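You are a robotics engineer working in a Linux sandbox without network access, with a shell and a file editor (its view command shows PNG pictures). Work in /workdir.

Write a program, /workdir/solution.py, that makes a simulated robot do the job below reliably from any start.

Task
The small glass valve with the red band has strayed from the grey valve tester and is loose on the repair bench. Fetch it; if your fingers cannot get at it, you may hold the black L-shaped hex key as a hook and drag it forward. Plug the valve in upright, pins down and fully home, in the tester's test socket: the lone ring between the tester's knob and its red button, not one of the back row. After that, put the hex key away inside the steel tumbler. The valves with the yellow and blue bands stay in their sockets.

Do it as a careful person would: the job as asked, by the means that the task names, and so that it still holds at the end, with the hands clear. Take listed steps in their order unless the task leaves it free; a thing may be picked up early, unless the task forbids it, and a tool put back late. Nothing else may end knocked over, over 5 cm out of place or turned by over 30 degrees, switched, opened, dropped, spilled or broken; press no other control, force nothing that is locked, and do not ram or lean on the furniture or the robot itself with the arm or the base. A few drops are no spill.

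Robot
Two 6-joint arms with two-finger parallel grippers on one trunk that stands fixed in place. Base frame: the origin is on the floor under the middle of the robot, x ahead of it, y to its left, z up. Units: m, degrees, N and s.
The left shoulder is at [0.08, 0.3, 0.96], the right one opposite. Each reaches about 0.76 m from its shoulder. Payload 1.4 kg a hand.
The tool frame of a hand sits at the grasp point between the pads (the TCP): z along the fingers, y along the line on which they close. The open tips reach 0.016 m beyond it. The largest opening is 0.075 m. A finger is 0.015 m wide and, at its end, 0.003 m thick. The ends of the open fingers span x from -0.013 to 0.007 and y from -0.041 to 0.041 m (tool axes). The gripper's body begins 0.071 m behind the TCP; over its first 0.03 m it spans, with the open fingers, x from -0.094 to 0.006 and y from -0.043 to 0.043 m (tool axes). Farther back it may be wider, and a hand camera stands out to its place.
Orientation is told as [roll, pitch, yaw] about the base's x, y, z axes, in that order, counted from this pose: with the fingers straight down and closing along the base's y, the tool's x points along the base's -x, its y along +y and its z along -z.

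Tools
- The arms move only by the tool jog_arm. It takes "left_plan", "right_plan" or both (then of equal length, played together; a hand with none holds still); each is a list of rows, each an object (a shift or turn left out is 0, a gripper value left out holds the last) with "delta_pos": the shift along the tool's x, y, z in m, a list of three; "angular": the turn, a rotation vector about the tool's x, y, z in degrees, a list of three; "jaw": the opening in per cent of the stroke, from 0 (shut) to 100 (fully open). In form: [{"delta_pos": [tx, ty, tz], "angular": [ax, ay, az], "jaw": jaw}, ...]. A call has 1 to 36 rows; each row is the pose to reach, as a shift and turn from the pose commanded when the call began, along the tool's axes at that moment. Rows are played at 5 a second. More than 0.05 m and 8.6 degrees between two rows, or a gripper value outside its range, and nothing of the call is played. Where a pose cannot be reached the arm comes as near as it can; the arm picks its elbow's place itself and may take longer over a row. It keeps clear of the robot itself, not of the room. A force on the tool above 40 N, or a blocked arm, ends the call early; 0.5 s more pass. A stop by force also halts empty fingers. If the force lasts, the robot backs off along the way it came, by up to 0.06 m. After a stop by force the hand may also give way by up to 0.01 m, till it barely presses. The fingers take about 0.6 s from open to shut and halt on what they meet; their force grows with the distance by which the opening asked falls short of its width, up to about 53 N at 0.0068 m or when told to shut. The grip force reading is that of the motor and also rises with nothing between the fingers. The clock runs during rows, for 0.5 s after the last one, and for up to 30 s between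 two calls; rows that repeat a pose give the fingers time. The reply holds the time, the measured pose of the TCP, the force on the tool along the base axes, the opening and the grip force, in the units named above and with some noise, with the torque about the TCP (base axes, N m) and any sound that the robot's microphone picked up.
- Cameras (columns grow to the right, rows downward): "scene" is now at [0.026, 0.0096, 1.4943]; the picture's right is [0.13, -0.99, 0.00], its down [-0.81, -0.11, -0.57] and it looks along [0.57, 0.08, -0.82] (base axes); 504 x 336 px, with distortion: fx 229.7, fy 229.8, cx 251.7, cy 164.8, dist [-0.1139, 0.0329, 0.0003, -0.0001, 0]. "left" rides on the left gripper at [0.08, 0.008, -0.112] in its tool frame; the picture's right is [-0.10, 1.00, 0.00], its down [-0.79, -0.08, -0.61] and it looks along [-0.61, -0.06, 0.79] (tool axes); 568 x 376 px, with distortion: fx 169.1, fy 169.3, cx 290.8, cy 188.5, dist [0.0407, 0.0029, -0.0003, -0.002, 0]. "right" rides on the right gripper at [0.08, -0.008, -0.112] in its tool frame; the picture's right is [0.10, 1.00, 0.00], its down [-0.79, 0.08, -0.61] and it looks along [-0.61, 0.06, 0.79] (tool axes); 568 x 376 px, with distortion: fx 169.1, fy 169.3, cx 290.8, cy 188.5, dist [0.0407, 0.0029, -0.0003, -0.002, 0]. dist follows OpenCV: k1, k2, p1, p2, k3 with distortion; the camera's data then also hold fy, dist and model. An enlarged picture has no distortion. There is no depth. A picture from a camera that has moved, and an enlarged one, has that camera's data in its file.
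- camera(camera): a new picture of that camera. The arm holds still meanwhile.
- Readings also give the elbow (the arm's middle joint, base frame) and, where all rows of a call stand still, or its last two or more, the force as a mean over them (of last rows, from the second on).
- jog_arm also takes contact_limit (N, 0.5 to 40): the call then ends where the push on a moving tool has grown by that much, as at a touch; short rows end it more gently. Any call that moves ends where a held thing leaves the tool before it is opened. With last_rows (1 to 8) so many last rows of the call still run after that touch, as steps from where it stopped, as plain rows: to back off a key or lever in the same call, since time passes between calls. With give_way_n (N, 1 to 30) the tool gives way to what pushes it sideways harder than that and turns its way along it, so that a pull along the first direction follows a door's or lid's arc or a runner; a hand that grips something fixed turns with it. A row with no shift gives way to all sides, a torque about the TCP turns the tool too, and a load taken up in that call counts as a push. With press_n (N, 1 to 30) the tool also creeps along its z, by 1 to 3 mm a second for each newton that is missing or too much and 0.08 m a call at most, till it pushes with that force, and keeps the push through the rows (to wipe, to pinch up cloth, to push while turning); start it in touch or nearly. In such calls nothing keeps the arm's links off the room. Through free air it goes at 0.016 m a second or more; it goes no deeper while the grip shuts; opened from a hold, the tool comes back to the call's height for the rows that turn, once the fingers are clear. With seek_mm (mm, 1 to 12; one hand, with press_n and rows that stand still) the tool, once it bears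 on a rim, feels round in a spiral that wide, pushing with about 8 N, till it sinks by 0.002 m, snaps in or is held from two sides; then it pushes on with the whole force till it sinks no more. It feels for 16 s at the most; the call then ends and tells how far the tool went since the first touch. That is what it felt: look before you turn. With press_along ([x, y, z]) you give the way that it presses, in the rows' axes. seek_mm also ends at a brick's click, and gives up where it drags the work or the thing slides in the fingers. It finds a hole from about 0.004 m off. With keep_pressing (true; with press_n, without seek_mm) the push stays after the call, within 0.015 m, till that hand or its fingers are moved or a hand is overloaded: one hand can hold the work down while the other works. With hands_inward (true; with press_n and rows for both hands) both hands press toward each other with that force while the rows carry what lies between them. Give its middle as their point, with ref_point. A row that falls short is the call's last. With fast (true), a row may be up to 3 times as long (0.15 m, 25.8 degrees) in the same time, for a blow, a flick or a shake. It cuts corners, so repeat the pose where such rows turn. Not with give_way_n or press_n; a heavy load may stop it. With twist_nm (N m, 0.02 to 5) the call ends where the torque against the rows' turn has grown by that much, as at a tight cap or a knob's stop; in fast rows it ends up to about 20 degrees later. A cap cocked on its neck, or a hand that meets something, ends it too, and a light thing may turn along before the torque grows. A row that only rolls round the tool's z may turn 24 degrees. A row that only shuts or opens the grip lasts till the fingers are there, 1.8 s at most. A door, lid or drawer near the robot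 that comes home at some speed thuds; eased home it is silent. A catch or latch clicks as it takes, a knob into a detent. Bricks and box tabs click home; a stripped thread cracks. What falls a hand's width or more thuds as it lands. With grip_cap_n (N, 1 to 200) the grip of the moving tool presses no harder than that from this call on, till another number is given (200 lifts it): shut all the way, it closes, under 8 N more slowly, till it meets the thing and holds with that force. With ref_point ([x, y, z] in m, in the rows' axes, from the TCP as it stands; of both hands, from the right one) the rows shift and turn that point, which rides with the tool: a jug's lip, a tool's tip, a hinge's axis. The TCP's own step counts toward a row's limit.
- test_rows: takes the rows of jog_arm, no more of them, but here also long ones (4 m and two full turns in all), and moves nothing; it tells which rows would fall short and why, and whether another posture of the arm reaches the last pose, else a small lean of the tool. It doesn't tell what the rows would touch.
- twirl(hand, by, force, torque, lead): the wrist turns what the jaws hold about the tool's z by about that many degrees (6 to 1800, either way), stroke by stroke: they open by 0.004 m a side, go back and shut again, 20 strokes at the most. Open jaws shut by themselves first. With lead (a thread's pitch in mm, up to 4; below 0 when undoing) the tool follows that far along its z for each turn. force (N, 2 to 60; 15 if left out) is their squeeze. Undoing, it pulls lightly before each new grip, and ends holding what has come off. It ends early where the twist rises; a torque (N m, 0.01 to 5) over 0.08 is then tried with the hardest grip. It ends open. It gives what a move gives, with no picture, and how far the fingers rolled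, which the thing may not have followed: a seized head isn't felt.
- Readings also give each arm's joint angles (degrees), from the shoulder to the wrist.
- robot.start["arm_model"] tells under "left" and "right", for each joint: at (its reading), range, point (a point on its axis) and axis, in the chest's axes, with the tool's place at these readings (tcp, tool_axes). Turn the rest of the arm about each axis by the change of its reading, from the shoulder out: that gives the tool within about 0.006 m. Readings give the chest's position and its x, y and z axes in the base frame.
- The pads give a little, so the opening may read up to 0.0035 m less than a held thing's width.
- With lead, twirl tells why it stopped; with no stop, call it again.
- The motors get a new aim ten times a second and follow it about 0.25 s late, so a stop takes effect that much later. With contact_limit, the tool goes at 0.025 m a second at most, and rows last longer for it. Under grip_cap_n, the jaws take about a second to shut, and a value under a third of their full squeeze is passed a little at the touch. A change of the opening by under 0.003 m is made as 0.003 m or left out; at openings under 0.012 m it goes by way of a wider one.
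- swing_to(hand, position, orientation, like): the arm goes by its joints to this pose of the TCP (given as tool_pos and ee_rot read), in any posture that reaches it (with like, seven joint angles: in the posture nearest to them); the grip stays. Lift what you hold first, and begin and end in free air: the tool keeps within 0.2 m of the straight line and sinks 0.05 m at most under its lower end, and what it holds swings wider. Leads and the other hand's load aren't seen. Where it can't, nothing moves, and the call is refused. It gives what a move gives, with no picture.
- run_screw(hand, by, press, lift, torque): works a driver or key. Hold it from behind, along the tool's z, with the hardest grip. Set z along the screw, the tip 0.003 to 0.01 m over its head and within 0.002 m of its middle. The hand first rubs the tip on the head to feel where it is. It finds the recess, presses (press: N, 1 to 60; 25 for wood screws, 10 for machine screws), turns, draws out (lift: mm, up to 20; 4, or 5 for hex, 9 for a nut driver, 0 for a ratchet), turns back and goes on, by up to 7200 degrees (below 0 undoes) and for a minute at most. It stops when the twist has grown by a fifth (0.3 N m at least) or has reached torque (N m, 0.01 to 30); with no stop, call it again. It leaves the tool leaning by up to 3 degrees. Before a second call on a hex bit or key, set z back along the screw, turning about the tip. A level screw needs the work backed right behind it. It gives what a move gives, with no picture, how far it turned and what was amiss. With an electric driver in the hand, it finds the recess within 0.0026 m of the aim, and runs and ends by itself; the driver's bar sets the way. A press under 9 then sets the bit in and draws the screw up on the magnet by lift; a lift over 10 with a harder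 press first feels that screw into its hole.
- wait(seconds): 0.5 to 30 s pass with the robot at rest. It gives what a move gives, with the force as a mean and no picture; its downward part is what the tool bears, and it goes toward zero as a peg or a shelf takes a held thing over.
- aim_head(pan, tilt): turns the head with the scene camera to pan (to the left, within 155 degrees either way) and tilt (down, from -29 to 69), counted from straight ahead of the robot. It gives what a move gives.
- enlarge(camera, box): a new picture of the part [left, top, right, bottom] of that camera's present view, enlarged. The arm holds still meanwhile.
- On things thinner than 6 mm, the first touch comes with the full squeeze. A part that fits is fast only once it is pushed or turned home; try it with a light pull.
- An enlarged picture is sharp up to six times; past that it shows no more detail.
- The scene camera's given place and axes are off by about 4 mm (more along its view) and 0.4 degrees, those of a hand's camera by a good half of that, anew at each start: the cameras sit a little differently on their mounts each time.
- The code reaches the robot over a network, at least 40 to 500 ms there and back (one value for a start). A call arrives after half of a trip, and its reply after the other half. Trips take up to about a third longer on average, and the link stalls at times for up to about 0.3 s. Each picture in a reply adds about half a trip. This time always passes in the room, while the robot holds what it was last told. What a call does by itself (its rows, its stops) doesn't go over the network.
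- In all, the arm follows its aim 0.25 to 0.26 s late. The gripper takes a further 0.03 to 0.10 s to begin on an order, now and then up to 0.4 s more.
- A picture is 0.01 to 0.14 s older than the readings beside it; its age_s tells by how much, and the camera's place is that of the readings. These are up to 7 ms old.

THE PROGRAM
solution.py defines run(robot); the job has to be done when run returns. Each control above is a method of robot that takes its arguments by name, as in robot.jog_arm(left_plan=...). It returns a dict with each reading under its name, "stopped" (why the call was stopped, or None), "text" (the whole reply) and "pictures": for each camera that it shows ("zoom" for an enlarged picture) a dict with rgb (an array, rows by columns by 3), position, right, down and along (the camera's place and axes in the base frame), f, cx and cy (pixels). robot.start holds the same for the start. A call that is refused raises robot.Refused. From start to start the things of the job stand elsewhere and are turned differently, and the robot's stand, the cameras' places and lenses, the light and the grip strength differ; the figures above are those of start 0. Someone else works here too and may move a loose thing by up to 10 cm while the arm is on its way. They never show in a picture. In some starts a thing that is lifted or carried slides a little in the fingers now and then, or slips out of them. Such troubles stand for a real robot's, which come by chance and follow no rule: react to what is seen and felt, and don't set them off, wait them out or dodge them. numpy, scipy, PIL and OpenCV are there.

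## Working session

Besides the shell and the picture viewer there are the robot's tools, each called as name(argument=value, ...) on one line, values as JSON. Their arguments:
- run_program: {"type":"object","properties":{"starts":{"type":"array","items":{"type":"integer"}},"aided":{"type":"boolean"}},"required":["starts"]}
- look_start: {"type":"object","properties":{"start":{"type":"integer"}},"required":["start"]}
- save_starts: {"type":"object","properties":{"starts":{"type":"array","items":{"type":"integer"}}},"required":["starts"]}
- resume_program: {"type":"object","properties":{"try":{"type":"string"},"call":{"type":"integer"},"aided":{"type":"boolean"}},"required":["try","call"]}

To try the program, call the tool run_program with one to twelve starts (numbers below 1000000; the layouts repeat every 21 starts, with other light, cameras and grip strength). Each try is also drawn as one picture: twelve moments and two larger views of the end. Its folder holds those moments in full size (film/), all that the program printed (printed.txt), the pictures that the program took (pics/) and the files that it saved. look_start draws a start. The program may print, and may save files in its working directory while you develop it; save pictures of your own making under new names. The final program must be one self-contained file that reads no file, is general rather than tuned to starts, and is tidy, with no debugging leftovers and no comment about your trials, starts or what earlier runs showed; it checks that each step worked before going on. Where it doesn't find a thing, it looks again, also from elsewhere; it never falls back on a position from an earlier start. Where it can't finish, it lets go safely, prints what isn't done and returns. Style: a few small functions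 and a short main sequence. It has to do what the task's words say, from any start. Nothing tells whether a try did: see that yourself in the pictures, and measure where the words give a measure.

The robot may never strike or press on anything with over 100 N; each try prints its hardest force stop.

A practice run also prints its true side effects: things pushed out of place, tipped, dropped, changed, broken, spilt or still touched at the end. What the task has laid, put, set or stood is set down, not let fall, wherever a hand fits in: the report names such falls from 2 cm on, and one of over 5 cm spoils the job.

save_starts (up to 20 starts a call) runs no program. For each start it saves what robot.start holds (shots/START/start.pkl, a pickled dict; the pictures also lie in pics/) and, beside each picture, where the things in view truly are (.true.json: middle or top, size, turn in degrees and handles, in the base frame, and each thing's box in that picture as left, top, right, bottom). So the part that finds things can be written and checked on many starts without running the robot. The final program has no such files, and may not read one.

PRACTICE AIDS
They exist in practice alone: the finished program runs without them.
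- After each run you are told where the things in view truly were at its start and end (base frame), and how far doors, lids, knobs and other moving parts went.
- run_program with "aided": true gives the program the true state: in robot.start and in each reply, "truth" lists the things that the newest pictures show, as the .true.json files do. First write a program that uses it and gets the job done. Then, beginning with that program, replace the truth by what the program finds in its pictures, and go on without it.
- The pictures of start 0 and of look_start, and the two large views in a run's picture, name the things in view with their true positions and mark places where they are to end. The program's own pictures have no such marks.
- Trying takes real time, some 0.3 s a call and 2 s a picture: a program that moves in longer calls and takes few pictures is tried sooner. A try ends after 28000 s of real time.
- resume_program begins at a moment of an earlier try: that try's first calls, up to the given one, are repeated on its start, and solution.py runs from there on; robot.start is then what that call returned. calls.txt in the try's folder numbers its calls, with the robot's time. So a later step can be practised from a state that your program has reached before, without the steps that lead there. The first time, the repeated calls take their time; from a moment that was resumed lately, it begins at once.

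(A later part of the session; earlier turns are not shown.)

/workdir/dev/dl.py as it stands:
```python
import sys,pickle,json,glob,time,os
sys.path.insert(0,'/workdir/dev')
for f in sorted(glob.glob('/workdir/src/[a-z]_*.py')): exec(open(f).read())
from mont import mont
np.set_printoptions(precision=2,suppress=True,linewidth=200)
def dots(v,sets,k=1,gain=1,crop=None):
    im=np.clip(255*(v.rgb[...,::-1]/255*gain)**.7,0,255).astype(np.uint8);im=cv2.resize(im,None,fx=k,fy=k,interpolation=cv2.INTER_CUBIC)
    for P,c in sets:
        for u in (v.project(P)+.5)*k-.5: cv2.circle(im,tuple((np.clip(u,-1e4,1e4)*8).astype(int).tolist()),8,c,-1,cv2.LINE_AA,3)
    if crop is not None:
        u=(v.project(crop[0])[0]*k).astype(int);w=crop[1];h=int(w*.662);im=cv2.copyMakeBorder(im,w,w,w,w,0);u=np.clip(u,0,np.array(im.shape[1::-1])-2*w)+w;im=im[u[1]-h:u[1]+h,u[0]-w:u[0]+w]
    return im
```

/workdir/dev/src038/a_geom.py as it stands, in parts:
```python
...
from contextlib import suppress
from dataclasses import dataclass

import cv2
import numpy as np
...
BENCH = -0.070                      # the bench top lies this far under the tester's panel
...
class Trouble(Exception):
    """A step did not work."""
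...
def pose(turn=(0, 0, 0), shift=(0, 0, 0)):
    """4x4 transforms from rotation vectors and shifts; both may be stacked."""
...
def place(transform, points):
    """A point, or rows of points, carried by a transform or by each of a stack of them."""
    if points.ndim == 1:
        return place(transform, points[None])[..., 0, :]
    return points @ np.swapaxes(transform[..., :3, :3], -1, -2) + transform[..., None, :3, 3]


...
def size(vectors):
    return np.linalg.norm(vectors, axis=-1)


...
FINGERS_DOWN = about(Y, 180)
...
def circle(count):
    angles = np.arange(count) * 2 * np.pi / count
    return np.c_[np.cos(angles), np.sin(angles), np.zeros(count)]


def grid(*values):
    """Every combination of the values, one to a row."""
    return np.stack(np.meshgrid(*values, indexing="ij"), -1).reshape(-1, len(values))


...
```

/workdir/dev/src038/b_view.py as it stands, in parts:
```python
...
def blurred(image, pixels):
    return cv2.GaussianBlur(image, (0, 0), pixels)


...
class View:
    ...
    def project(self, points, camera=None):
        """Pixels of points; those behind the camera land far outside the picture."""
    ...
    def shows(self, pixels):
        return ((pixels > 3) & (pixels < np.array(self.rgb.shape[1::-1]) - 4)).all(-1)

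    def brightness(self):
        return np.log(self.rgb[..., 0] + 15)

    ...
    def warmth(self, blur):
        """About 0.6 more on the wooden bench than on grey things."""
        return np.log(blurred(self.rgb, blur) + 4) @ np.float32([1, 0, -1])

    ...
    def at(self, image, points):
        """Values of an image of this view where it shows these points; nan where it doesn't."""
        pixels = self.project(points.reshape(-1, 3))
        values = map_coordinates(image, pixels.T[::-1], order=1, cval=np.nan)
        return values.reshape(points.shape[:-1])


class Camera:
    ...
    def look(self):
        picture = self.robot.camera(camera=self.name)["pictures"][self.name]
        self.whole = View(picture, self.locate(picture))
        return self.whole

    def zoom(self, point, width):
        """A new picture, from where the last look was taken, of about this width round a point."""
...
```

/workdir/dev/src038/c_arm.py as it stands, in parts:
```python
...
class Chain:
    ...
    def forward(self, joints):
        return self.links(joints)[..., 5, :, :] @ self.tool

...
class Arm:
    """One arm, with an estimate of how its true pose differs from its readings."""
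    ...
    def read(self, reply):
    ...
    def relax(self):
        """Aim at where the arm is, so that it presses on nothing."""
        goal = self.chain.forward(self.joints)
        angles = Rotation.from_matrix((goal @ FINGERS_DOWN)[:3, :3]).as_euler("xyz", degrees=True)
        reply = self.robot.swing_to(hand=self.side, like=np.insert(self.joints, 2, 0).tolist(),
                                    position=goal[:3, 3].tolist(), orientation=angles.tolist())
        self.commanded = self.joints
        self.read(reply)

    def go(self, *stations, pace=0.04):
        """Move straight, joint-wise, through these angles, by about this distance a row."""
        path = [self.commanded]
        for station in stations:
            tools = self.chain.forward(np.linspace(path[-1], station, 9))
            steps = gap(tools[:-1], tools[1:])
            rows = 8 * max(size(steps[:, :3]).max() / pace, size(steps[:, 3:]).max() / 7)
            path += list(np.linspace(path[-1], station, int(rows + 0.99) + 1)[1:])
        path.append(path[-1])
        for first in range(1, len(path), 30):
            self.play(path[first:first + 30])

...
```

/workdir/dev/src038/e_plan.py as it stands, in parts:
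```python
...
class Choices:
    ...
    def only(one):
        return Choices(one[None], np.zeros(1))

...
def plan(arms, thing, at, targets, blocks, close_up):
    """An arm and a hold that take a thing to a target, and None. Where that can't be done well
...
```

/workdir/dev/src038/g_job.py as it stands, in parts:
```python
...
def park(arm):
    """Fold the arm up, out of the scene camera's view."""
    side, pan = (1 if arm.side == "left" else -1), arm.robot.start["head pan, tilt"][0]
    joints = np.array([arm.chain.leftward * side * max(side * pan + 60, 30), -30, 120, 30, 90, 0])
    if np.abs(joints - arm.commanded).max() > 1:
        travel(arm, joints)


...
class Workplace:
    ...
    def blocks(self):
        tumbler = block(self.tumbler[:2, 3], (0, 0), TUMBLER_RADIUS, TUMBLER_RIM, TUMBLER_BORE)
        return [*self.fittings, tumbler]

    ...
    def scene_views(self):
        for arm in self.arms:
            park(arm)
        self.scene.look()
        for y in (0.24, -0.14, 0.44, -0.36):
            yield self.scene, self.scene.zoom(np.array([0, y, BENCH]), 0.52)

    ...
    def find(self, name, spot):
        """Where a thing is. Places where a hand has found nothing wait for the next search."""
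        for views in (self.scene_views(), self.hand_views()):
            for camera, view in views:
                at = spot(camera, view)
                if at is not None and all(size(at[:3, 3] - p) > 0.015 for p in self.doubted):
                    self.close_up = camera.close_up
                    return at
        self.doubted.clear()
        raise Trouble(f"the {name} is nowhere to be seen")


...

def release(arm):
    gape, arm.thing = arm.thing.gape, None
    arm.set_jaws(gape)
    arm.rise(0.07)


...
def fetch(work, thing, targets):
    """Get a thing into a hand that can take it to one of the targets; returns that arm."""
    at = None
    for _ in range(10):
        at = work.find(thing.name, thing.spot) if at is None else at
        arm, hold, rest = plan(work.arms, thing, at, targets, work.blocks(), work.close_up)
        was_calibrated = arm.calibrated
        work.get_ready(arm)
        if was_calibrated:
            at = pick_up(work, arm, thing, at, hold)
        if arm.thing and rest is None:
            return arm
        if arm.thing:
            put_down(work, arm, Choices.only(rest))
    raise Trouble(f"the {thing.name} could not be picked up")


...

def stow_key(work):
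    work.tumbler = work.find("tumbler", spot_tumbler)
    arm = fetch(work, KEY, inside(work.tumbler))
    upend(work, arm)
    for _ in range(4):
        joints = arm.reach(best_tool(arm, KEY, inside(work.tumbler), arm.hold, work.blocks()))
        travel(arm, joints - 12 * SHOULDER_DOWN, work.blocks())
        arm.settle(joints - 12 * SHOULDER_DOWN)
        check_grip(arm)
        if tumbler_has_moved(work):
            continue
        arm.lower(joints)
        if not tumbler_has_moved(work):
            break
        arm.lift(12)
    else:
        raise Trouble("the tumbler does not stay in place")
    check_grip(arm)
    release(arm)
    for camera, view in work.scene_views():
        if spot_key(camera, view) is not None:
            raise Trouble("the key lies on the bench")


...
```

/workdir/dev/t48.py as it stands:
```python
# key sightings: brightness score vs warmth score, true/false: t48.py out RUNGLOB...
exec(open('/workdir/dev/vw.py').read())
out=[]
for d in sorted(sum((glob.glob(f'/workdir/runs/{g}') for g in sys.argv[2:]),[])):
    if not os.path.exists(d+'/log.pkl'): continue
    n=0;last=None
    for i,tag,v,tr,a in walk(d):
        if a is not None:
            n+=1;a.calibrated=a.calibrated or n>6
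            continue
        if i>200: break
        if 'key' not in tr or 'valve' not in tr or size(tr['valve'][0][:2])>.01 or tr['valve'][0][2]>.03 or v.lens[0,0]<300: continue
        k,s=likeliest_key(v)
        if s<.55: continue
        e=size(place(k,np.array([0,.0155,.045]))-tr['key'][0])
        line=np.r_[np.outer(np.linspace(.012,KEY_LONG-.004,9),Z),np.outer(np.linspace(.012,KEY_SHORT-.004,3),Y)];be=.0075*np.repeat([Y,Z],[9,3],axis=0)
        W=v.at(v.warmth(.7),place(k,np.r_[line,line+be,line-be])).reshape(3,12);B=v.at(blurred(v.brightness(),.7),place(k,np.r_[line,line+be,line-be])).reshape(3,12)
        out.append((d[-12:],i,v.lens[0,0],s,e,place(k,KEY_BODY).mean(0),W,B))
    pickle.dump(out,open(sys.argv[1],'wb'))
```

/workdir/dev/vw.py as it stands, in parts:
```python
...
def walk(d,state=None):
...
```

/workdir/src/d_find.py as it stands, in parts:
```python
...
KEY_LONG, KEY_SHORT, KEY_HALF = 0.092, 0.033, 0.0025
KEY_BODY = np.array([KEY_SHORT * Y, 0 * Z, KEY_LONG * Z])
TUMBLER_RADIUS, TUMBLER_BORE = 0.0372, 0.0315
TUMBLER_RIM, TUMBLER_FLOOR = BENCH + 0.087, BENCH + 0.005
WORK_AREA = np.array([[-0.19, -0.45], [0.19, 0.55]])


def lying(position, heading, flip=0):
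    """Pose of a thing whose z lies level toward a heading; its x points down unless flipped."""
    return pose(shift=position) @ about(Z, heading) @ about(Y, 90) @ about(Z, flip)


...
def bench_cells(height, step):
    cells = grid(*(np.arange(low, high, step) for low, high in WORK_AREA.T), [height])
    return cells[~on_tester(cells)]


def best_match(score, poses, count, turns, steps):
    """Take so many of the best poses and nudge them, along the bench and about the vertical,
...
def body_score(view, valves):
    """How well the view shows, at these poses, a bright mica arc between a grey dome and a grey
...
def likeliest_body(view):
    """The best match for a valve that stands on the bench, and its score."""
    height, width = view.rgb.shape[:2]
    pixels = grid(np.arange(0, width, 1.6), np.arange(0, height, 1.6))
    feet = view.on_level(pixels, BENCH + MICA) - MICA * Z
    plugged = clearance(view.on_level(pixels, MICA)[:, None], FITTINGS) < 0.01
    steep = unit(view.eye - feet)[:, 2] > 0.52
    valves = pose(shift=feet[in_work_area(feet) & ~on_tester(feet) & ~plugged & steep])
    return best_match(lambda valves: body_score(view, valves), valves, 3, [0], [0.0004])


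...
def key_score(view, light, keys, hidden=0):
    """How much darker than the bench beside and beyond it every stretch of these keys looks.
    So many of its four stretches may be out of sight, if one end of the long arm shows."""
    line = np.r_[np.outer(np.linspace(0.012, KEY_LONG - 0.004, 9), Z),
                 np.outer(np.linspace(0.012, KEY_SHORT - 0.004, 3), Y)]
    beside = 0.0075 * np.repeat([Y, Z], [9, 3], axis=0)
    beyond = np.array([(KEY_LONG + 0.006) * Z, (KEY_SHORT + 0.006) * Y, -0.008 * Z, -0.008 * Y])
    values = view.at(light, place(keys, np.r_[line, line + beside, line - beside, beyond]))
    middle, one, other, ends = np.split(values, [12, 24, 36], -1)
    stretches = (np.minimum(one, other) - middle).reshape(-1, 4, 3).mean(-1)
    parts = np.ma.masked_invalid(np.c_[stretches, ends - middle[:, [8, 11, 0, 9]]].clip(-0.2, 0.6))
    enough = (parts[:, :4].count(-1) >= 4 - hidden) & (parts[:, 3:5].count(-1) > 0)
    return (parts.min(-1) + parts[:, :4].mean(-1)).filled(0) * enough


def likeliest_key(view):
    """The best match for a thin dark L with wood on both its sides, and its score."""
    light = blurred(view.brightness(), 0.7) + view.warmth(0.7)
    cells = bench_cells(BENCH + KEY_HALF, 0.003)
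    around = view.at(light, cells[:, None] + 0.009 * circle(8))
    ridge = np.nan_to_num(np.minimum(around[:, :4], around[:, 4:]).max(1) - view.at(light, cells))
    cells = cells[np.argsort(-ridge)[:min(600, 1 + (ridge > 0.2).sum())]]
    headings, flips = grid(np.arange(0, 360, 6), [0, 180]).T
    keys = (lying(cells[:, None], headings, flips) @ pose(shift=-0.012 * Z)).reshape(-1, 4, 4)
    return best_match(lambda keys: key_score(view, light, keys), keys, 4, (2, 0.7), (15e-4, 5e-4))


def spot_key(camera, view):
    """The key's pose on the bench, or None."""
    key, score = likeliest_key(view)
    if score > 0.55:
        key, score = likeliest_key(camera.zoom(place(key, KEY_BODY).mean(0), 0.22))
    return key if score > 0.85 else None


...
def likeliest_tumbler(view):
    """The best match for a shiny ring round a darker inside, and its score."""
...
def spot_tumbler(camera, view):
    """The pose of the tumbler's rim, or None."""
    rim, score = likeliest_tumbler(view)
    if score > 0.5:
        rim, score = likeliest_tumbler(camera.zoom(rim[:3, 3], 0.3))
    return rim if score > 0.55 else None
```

View /workdir/dev/v.png

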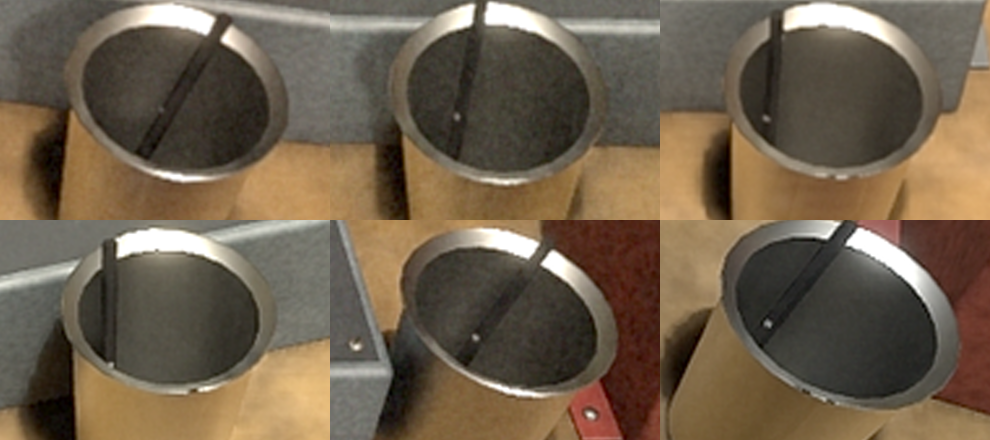

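```bash
cd /workdir; cat > dev/t49.py <<'E'
# rim notch with/without key: t49.py RUNGLOB...
exec(open('/workdir/dev/vw.py').read())
Arm.correct=lambda s,v:v
def notch(view,t):
    ring=place(t,.034*circle(120)-.003*Z);light=view.at(blurred(view.brightness(),1),ring)
    return np.nan_to_num(np.minimum(np.roll(light,4),np.roll(light,-4))-light).max()
o=[]
for d in sorted(sum((glob.glob(f'/workdir/runs/{g}') for g in sys.argv[1:]),[])):
    if not os.path.exists(d+'/log.pkl'): continue
    vs=[(i,v,tr) for i,tag,v,tr,a in walk(d) if tag=='scene*' and 'tumbler' in tr]
    c=vs[0][2]['tumbler'][0];ok=lambda v:v.shows(v.project(c+.045*Z+.05*circle(4))).all()
    E=[v for i,v,tr in vs if ok(v)][:3];K=[v for i,v,tr in vs[-5:] if ok(v) and 'key' in tr and size((tr['key'][0]-c)[:2])<.025]
    t=max((likeliest_tumbler(v) for v in E),key=lambda r:r[1])[0]
    if K: o.append('%s %.2f/%.2f'%(d[-3:],max(notch(v,t) for v in E),notch(K[-1],t)))
print(' | '.join(o))
E
(timeout 560 python3 dev/t49.py '038*' '035*' '031*' '028*' > /tmp/a.txt 2>&1 & timeout 560 python3 dev/t49.py '037*' '036*' '034*' > /tmp/b.txt 2>&1; wait); cat /tmp/a.txt /tmp/b.txt | cut -c1-900
```

```text
t22 0.66/1.28 | t31 0.31/1.40 | t34 0.96/0.24 | t35 0.11/1.31 | t38 0.08/1.44 | t39 0.13/1.09 | 109 0.14/1.05 | 111 0.19/1.50 | 119 0.20/1.40 | 122 0.07/1.18 | 124 0.12/1.50 | 125 0.14/1.39 | 107 0.14/1.26 | 134 0.13/1.33 | 139 0.16/1.08 | 141 0.16/1.23 | 132 0.11/1.05 | 168 0.18/1.15 | 169 0.12/1.23 | 173 0.18/1.41 | 175 0.12/0.86 | 177 0.13/1.08 | 178 0.13/1.18 | 179 0.15/0.84 | 180 0.09/0.58 | 182 0.14/1.13
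107 0.23/1.08 | 116 0.16/0.10 | 123 0.15/1.48 | 130 0.16/0.68 | 132 0.13/1.15 | 136 0.16/0.88 | 142 0.10/1.18 | t20 0.11/1.45 | 130 0.19/1.01 | 145 0.15/1.10 | 151 0.17/0.68 | 153 0.09/1.21 | 158 0.23/0.63 | 160 0.09/1.22 | 166 0.13/0.14 | 123 0.18/1.21 | 130 0.13/1.22 | 141 0.16/1.10 | 149 0.17/1.30 | 153 0.06/0.08 | 155 0.08/1.19 | 162 0.14/1.27
```

```bash
cd /workdir; python3 - <<'E'
p='/workdir/src/d_find.py';s=open(p).read()
old='''    return rim if score > 0.55 else None
'''
new=old+'''

def key_on_rim(view, tumbler):
    """Whether a thin dark thing crosses the tumbler's shiny rim."""
    light = view.at(blurred(view.brightness(), 1), place(tumbler, 0.034 * circle(120) - 0.003 * Z))
    return (np.minimum(np.roll(light, 4), np.roll(light, -4)) - light > 0.45).any()
'''
assert old in s
open(p,'w').write(s.replace(old,new))
p='/workdir/src/g_job.py';s=open(p).read()
old='''    release(arm)
    for camera, view in work.scene_views():
        if spot_key(camera, view) is not None:
            raise Trouble("the key lies on the bench")
'''
new='''    release(arm)
    park(arm)
    check_stowed(work)
'''
assert old in s
s=s.replace(old,new)
s=s.replace('''def stow_key(work):
''','''def check_stowed(work):
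    """The key's tip shows on the rim; if the wall hides it, the key must not lie on the bench."""
    work.scene.look()
    if not key_on_rim(work.scene.zoom(work.tumbler[:3, 3], 0.45), work.tumbler):
        if any(spot_key(camera, view) is not None for camera, view in work.scene_views()):
            raise Trouble("the key lies on the bench")


def stow_key(work):
''')
old='''        arm, hold, rest = plan(work.arms, thing, at, targets, work.blocks(), work.close_up)
'''
new='''        try:
            arm, hold, rest = plan(work.arms, thing, at, targets, work.blocks(), work.close_up)
        except Trouble:
            work.doubted.append(at[:3, 3])
            raise
'''
assert old in s
s=s.replace(old,new)
s=s.replace('''"""Where a thing is. Places where a hand has found nothing wait for the next search."""''','''"""Where a thing is. Places where no hand could get it are passed over for one search."""''')
open(p,'w').write(s)
E
dev/build.sh dev/x0.py; awk 'length>100' src/*.py
(timeout 560 python3 dev/t48.py /tmp/k1.pkl '038*' '035*' '032*' > /tmp/a.txt 2>&1 & timeout 560 python3 dev/t48.py /tmp/k2.pkl '037*' '036*' '034*' > /tmp/b.txt 2>&1; wait); cat /tmp/a.txt /tmp/b.txt | tail -3; python3 /tmp/s.py | sed -n '1,18p;24,28p'
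```

```text
42 runs 161 182
true  score,warm ridge,bright ridge,warm asym
 [[ 0.6  -0.09  0.64  0.03]
 [ 0.74 -0.08  0.66  0.03]
 [ 1.2  -0.01  0.72  0.04]
 [ 1.2   0.15  0.83  0.06]
 [ 1.2   0.57  1.03  0.35]]
false
 [[ 0.55 -0.34  0.05  0.06]
 [ 0.61  0.07  0.32  0.28]
 [ 0.73  0.2   0.56  0.94]
 [ 0.94  0.48  0.95  1.09]]
032_start107 113 0.94 [ 53. 332.] 0.17 0.34
032_start107 153 0.93 [-51. 509.] 0.18 0.27
034_start107 107 0.90 [-57. 488.] 0.11 0.49
034_start130 154 0.88 [ 75. 310.] 0.18 0.25
036_start130 119 0.84 [  81. -348.] -0.06 0.79
035_start107 65 0.82 [-52. 508.] 0.18 0.16
T 036_start145 94 0.60 [-68. 236.] f847 1.20
T 036_start145 98 0.63 [-67. 236.] f847 1.20
T /034_start20 64 0.74 [-89. 116.] f876 1.20
T /034_start20 60 0.74 [-89. 116.] f876 1.20
T 036_start166 104 0.75 [-66. 237.] f1437 1.20
```

```bash
cd /workdir; python3 - <<'E'
p='/workdir/src/d_find.py';s=open(p).read()
old=s[s.index('def likeliest_key(view):'):s.index('def spot_key(')]
new='''def likeliest_key(view):
    """The best match for a thin dark L on the bench, and its score. The dark edge of a plate looks
    much the same, but has wood on one side only."""
    light, cells = blurred(view.brightness(), 0.7), bench_cells(BENCH + KEY_HALF, 0.003)
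    around = view.at(light, cells[:, None] + 0.009 * circle(8))
    ridge = np.nan_to_num(np.minimum(around[:, :4], around[:, 4:]).max(1) - view.at(light, cells))
    cells = cells[np.argsort(-ridge)[:min(600, 1 + (ridge > 0.2).sum())]]
    headings, flips = grid(np.arange(0, 360, 6), [0, 180]).T
    keys = (lying(cells[:, None], headings, flips) @ pose(shift=-0.012 * Z)).reshape(-1, 4, 4)
    key, score = best_match(partial(key_score, view, light), keys, 4, (2, 0.7), (0.0015, 0.0005))
    one, other = (view.at(view.warmth(0.7), place(key, KEY_LINE + side))
                  for side in (KEY_BESIDE, -KEY_BESIDE))
    return key, score - max(0, np.abs(one - other).mean() - 0.3)


'''
s=s.replace(old,new)
old=s[s.index('    line = np.r_[np.outer(np.linspace(0.012, KEY_LONG'):s.index('    middle, one, other, ends = np.split')]
new='''    beyond = np.array([(KEY_LONG + 0.006) * Z, (KEY_SHORT + 0.006) * Y, -0.008 * Z, -0.008 * Y])
    probes = np.r_[KEY_LINE, KEY_LINE + KEY_BESIDE, KEY_LINE - KEY_BESIDE, beyond]
    values = view.at(light, place(keys, probes))
'''
s=s.replace(old,new)
s=s.replace('''KEY_BODY = np.array([KEY_SHORT * Y, 0 * Z, KEY_LONG * Z])
''','''KEY_BODY = np.array([KEY_SHORT * Y, 0 * Z, KEY_LONG * Z])
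KEY_LINE = np.r_[np.outer(np.linspace(0.012, KEY_LONG - 0.004, 9), Z),
                 np.outer(np.linspace(0.012, KEY_SHORT - 0.004, 3), Y)]
KEY_BESIDE = 0.0075 * np.repeat([Y, Z], [9, 3], axis=0)
''')
s=s.replace("best_match(lambda valves: body_score(view, valves), valves,","best_match(partial(body_score, view), valves,")
open(p,'w').write(s)
p='/workdir/src/a_geom.py';s=open(p).read()
s=s.replace("from dataclasses import dataclass\n","from dataclasses import dataclass\nfrom functools import partial\n")
open(p,'w').write(s)
E
dev/build.sh dev/x0.py; awk 'length>100' src/*.py
(timeout 560 python3 dev/t48.py /tmp/k1.pkl '038*' '035*' '032*' > /tmp/a.txt 2>&1 & timeout 560 python3 dev/t48.py /tmp/k2.pkl '037*' '036*' '034*' > /tmp/b.txt 2>&1; wait); cat /tmp/a.txt /tmp/b.txt | tail -3; python3 /tmp/s.py | sed -n '1,18p;24,28p'
```

```text
35 runs 163 51
true  score,warm ridge,bright ridge,warm asym
 [[ 0.8  -0.06  0.56  0.03]
 [ 0.9  -0.05  0.63  0.03]
 [ 1.2  -0.01  0.69  0.04]
 [ 1.2   0.14  0.84  0.06]
 [ 1.2   0.44  1.07  0.3 ]]
false
 [[ 0.55 -0.53  0.3   0.06]
 [ 0.59 -0.1   0.5   0.25]
 [ 0.68  0.08  0.67  0.65]
 [ 0.73  0.27  0.9   0.69]]
036_start145 152 0.73 [128. 487.] -0.24 0.42
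036_start158 90 0.71 [204. -32.] -0.08 0.87
038_start179 157 0.70 [130. 488.] -0.25 0.41
034_start136 65 0.68 [-35. 258.] 0.07 0.54
038_start177 130 0.68 [-188.  396.] -0.25 0.64
034_start136 61 0.68 [-35. 258.] 0.07 0.55
T 036_start166 103 0.80 [-64. 235.] f851 1.06
T 036_start166 99 0.81 [-64. 235.] f851 1.05
T 036_start145 94 0.86 [-65. 235.] f847 1.18
T 036_start145 98 0.87 [-65. 235.] f847 1.19
T /034_start20 60 1.00 [-89. 117.] f876 1.20
```

```bash
cd /workdir; python3 - <<'E'
p='/workdir/src/c_arm.py';s=open(p).read()
old=s[s.index('        goal = self.chain.forward(self.joints)\n        angles'):s.index('    def go(self, *stations')]
new='''        self.commanded, goal = self.joints, self.chain.forward(self.joints)
        angles = Rotation.from_matrix((goal @ FINGERS_DOWN)[:3, :3]).as_euler("xyz", degrees=True)
        self.read(self.robot.swing_to(hand=self.side, like=np.insert(self.joints, 2, 0).tolist(),
                                      position=goal[:3, 3].tolist(), orientation=angles.tolist()))

'''
open(p,'w').write(s.replace(old,new))
E
dev/build.sh dev/x0.py; awk 'length>100' src/*.py; rm -rf dev/src039; cp -r src dev/src039
```

```text
(no output)
```

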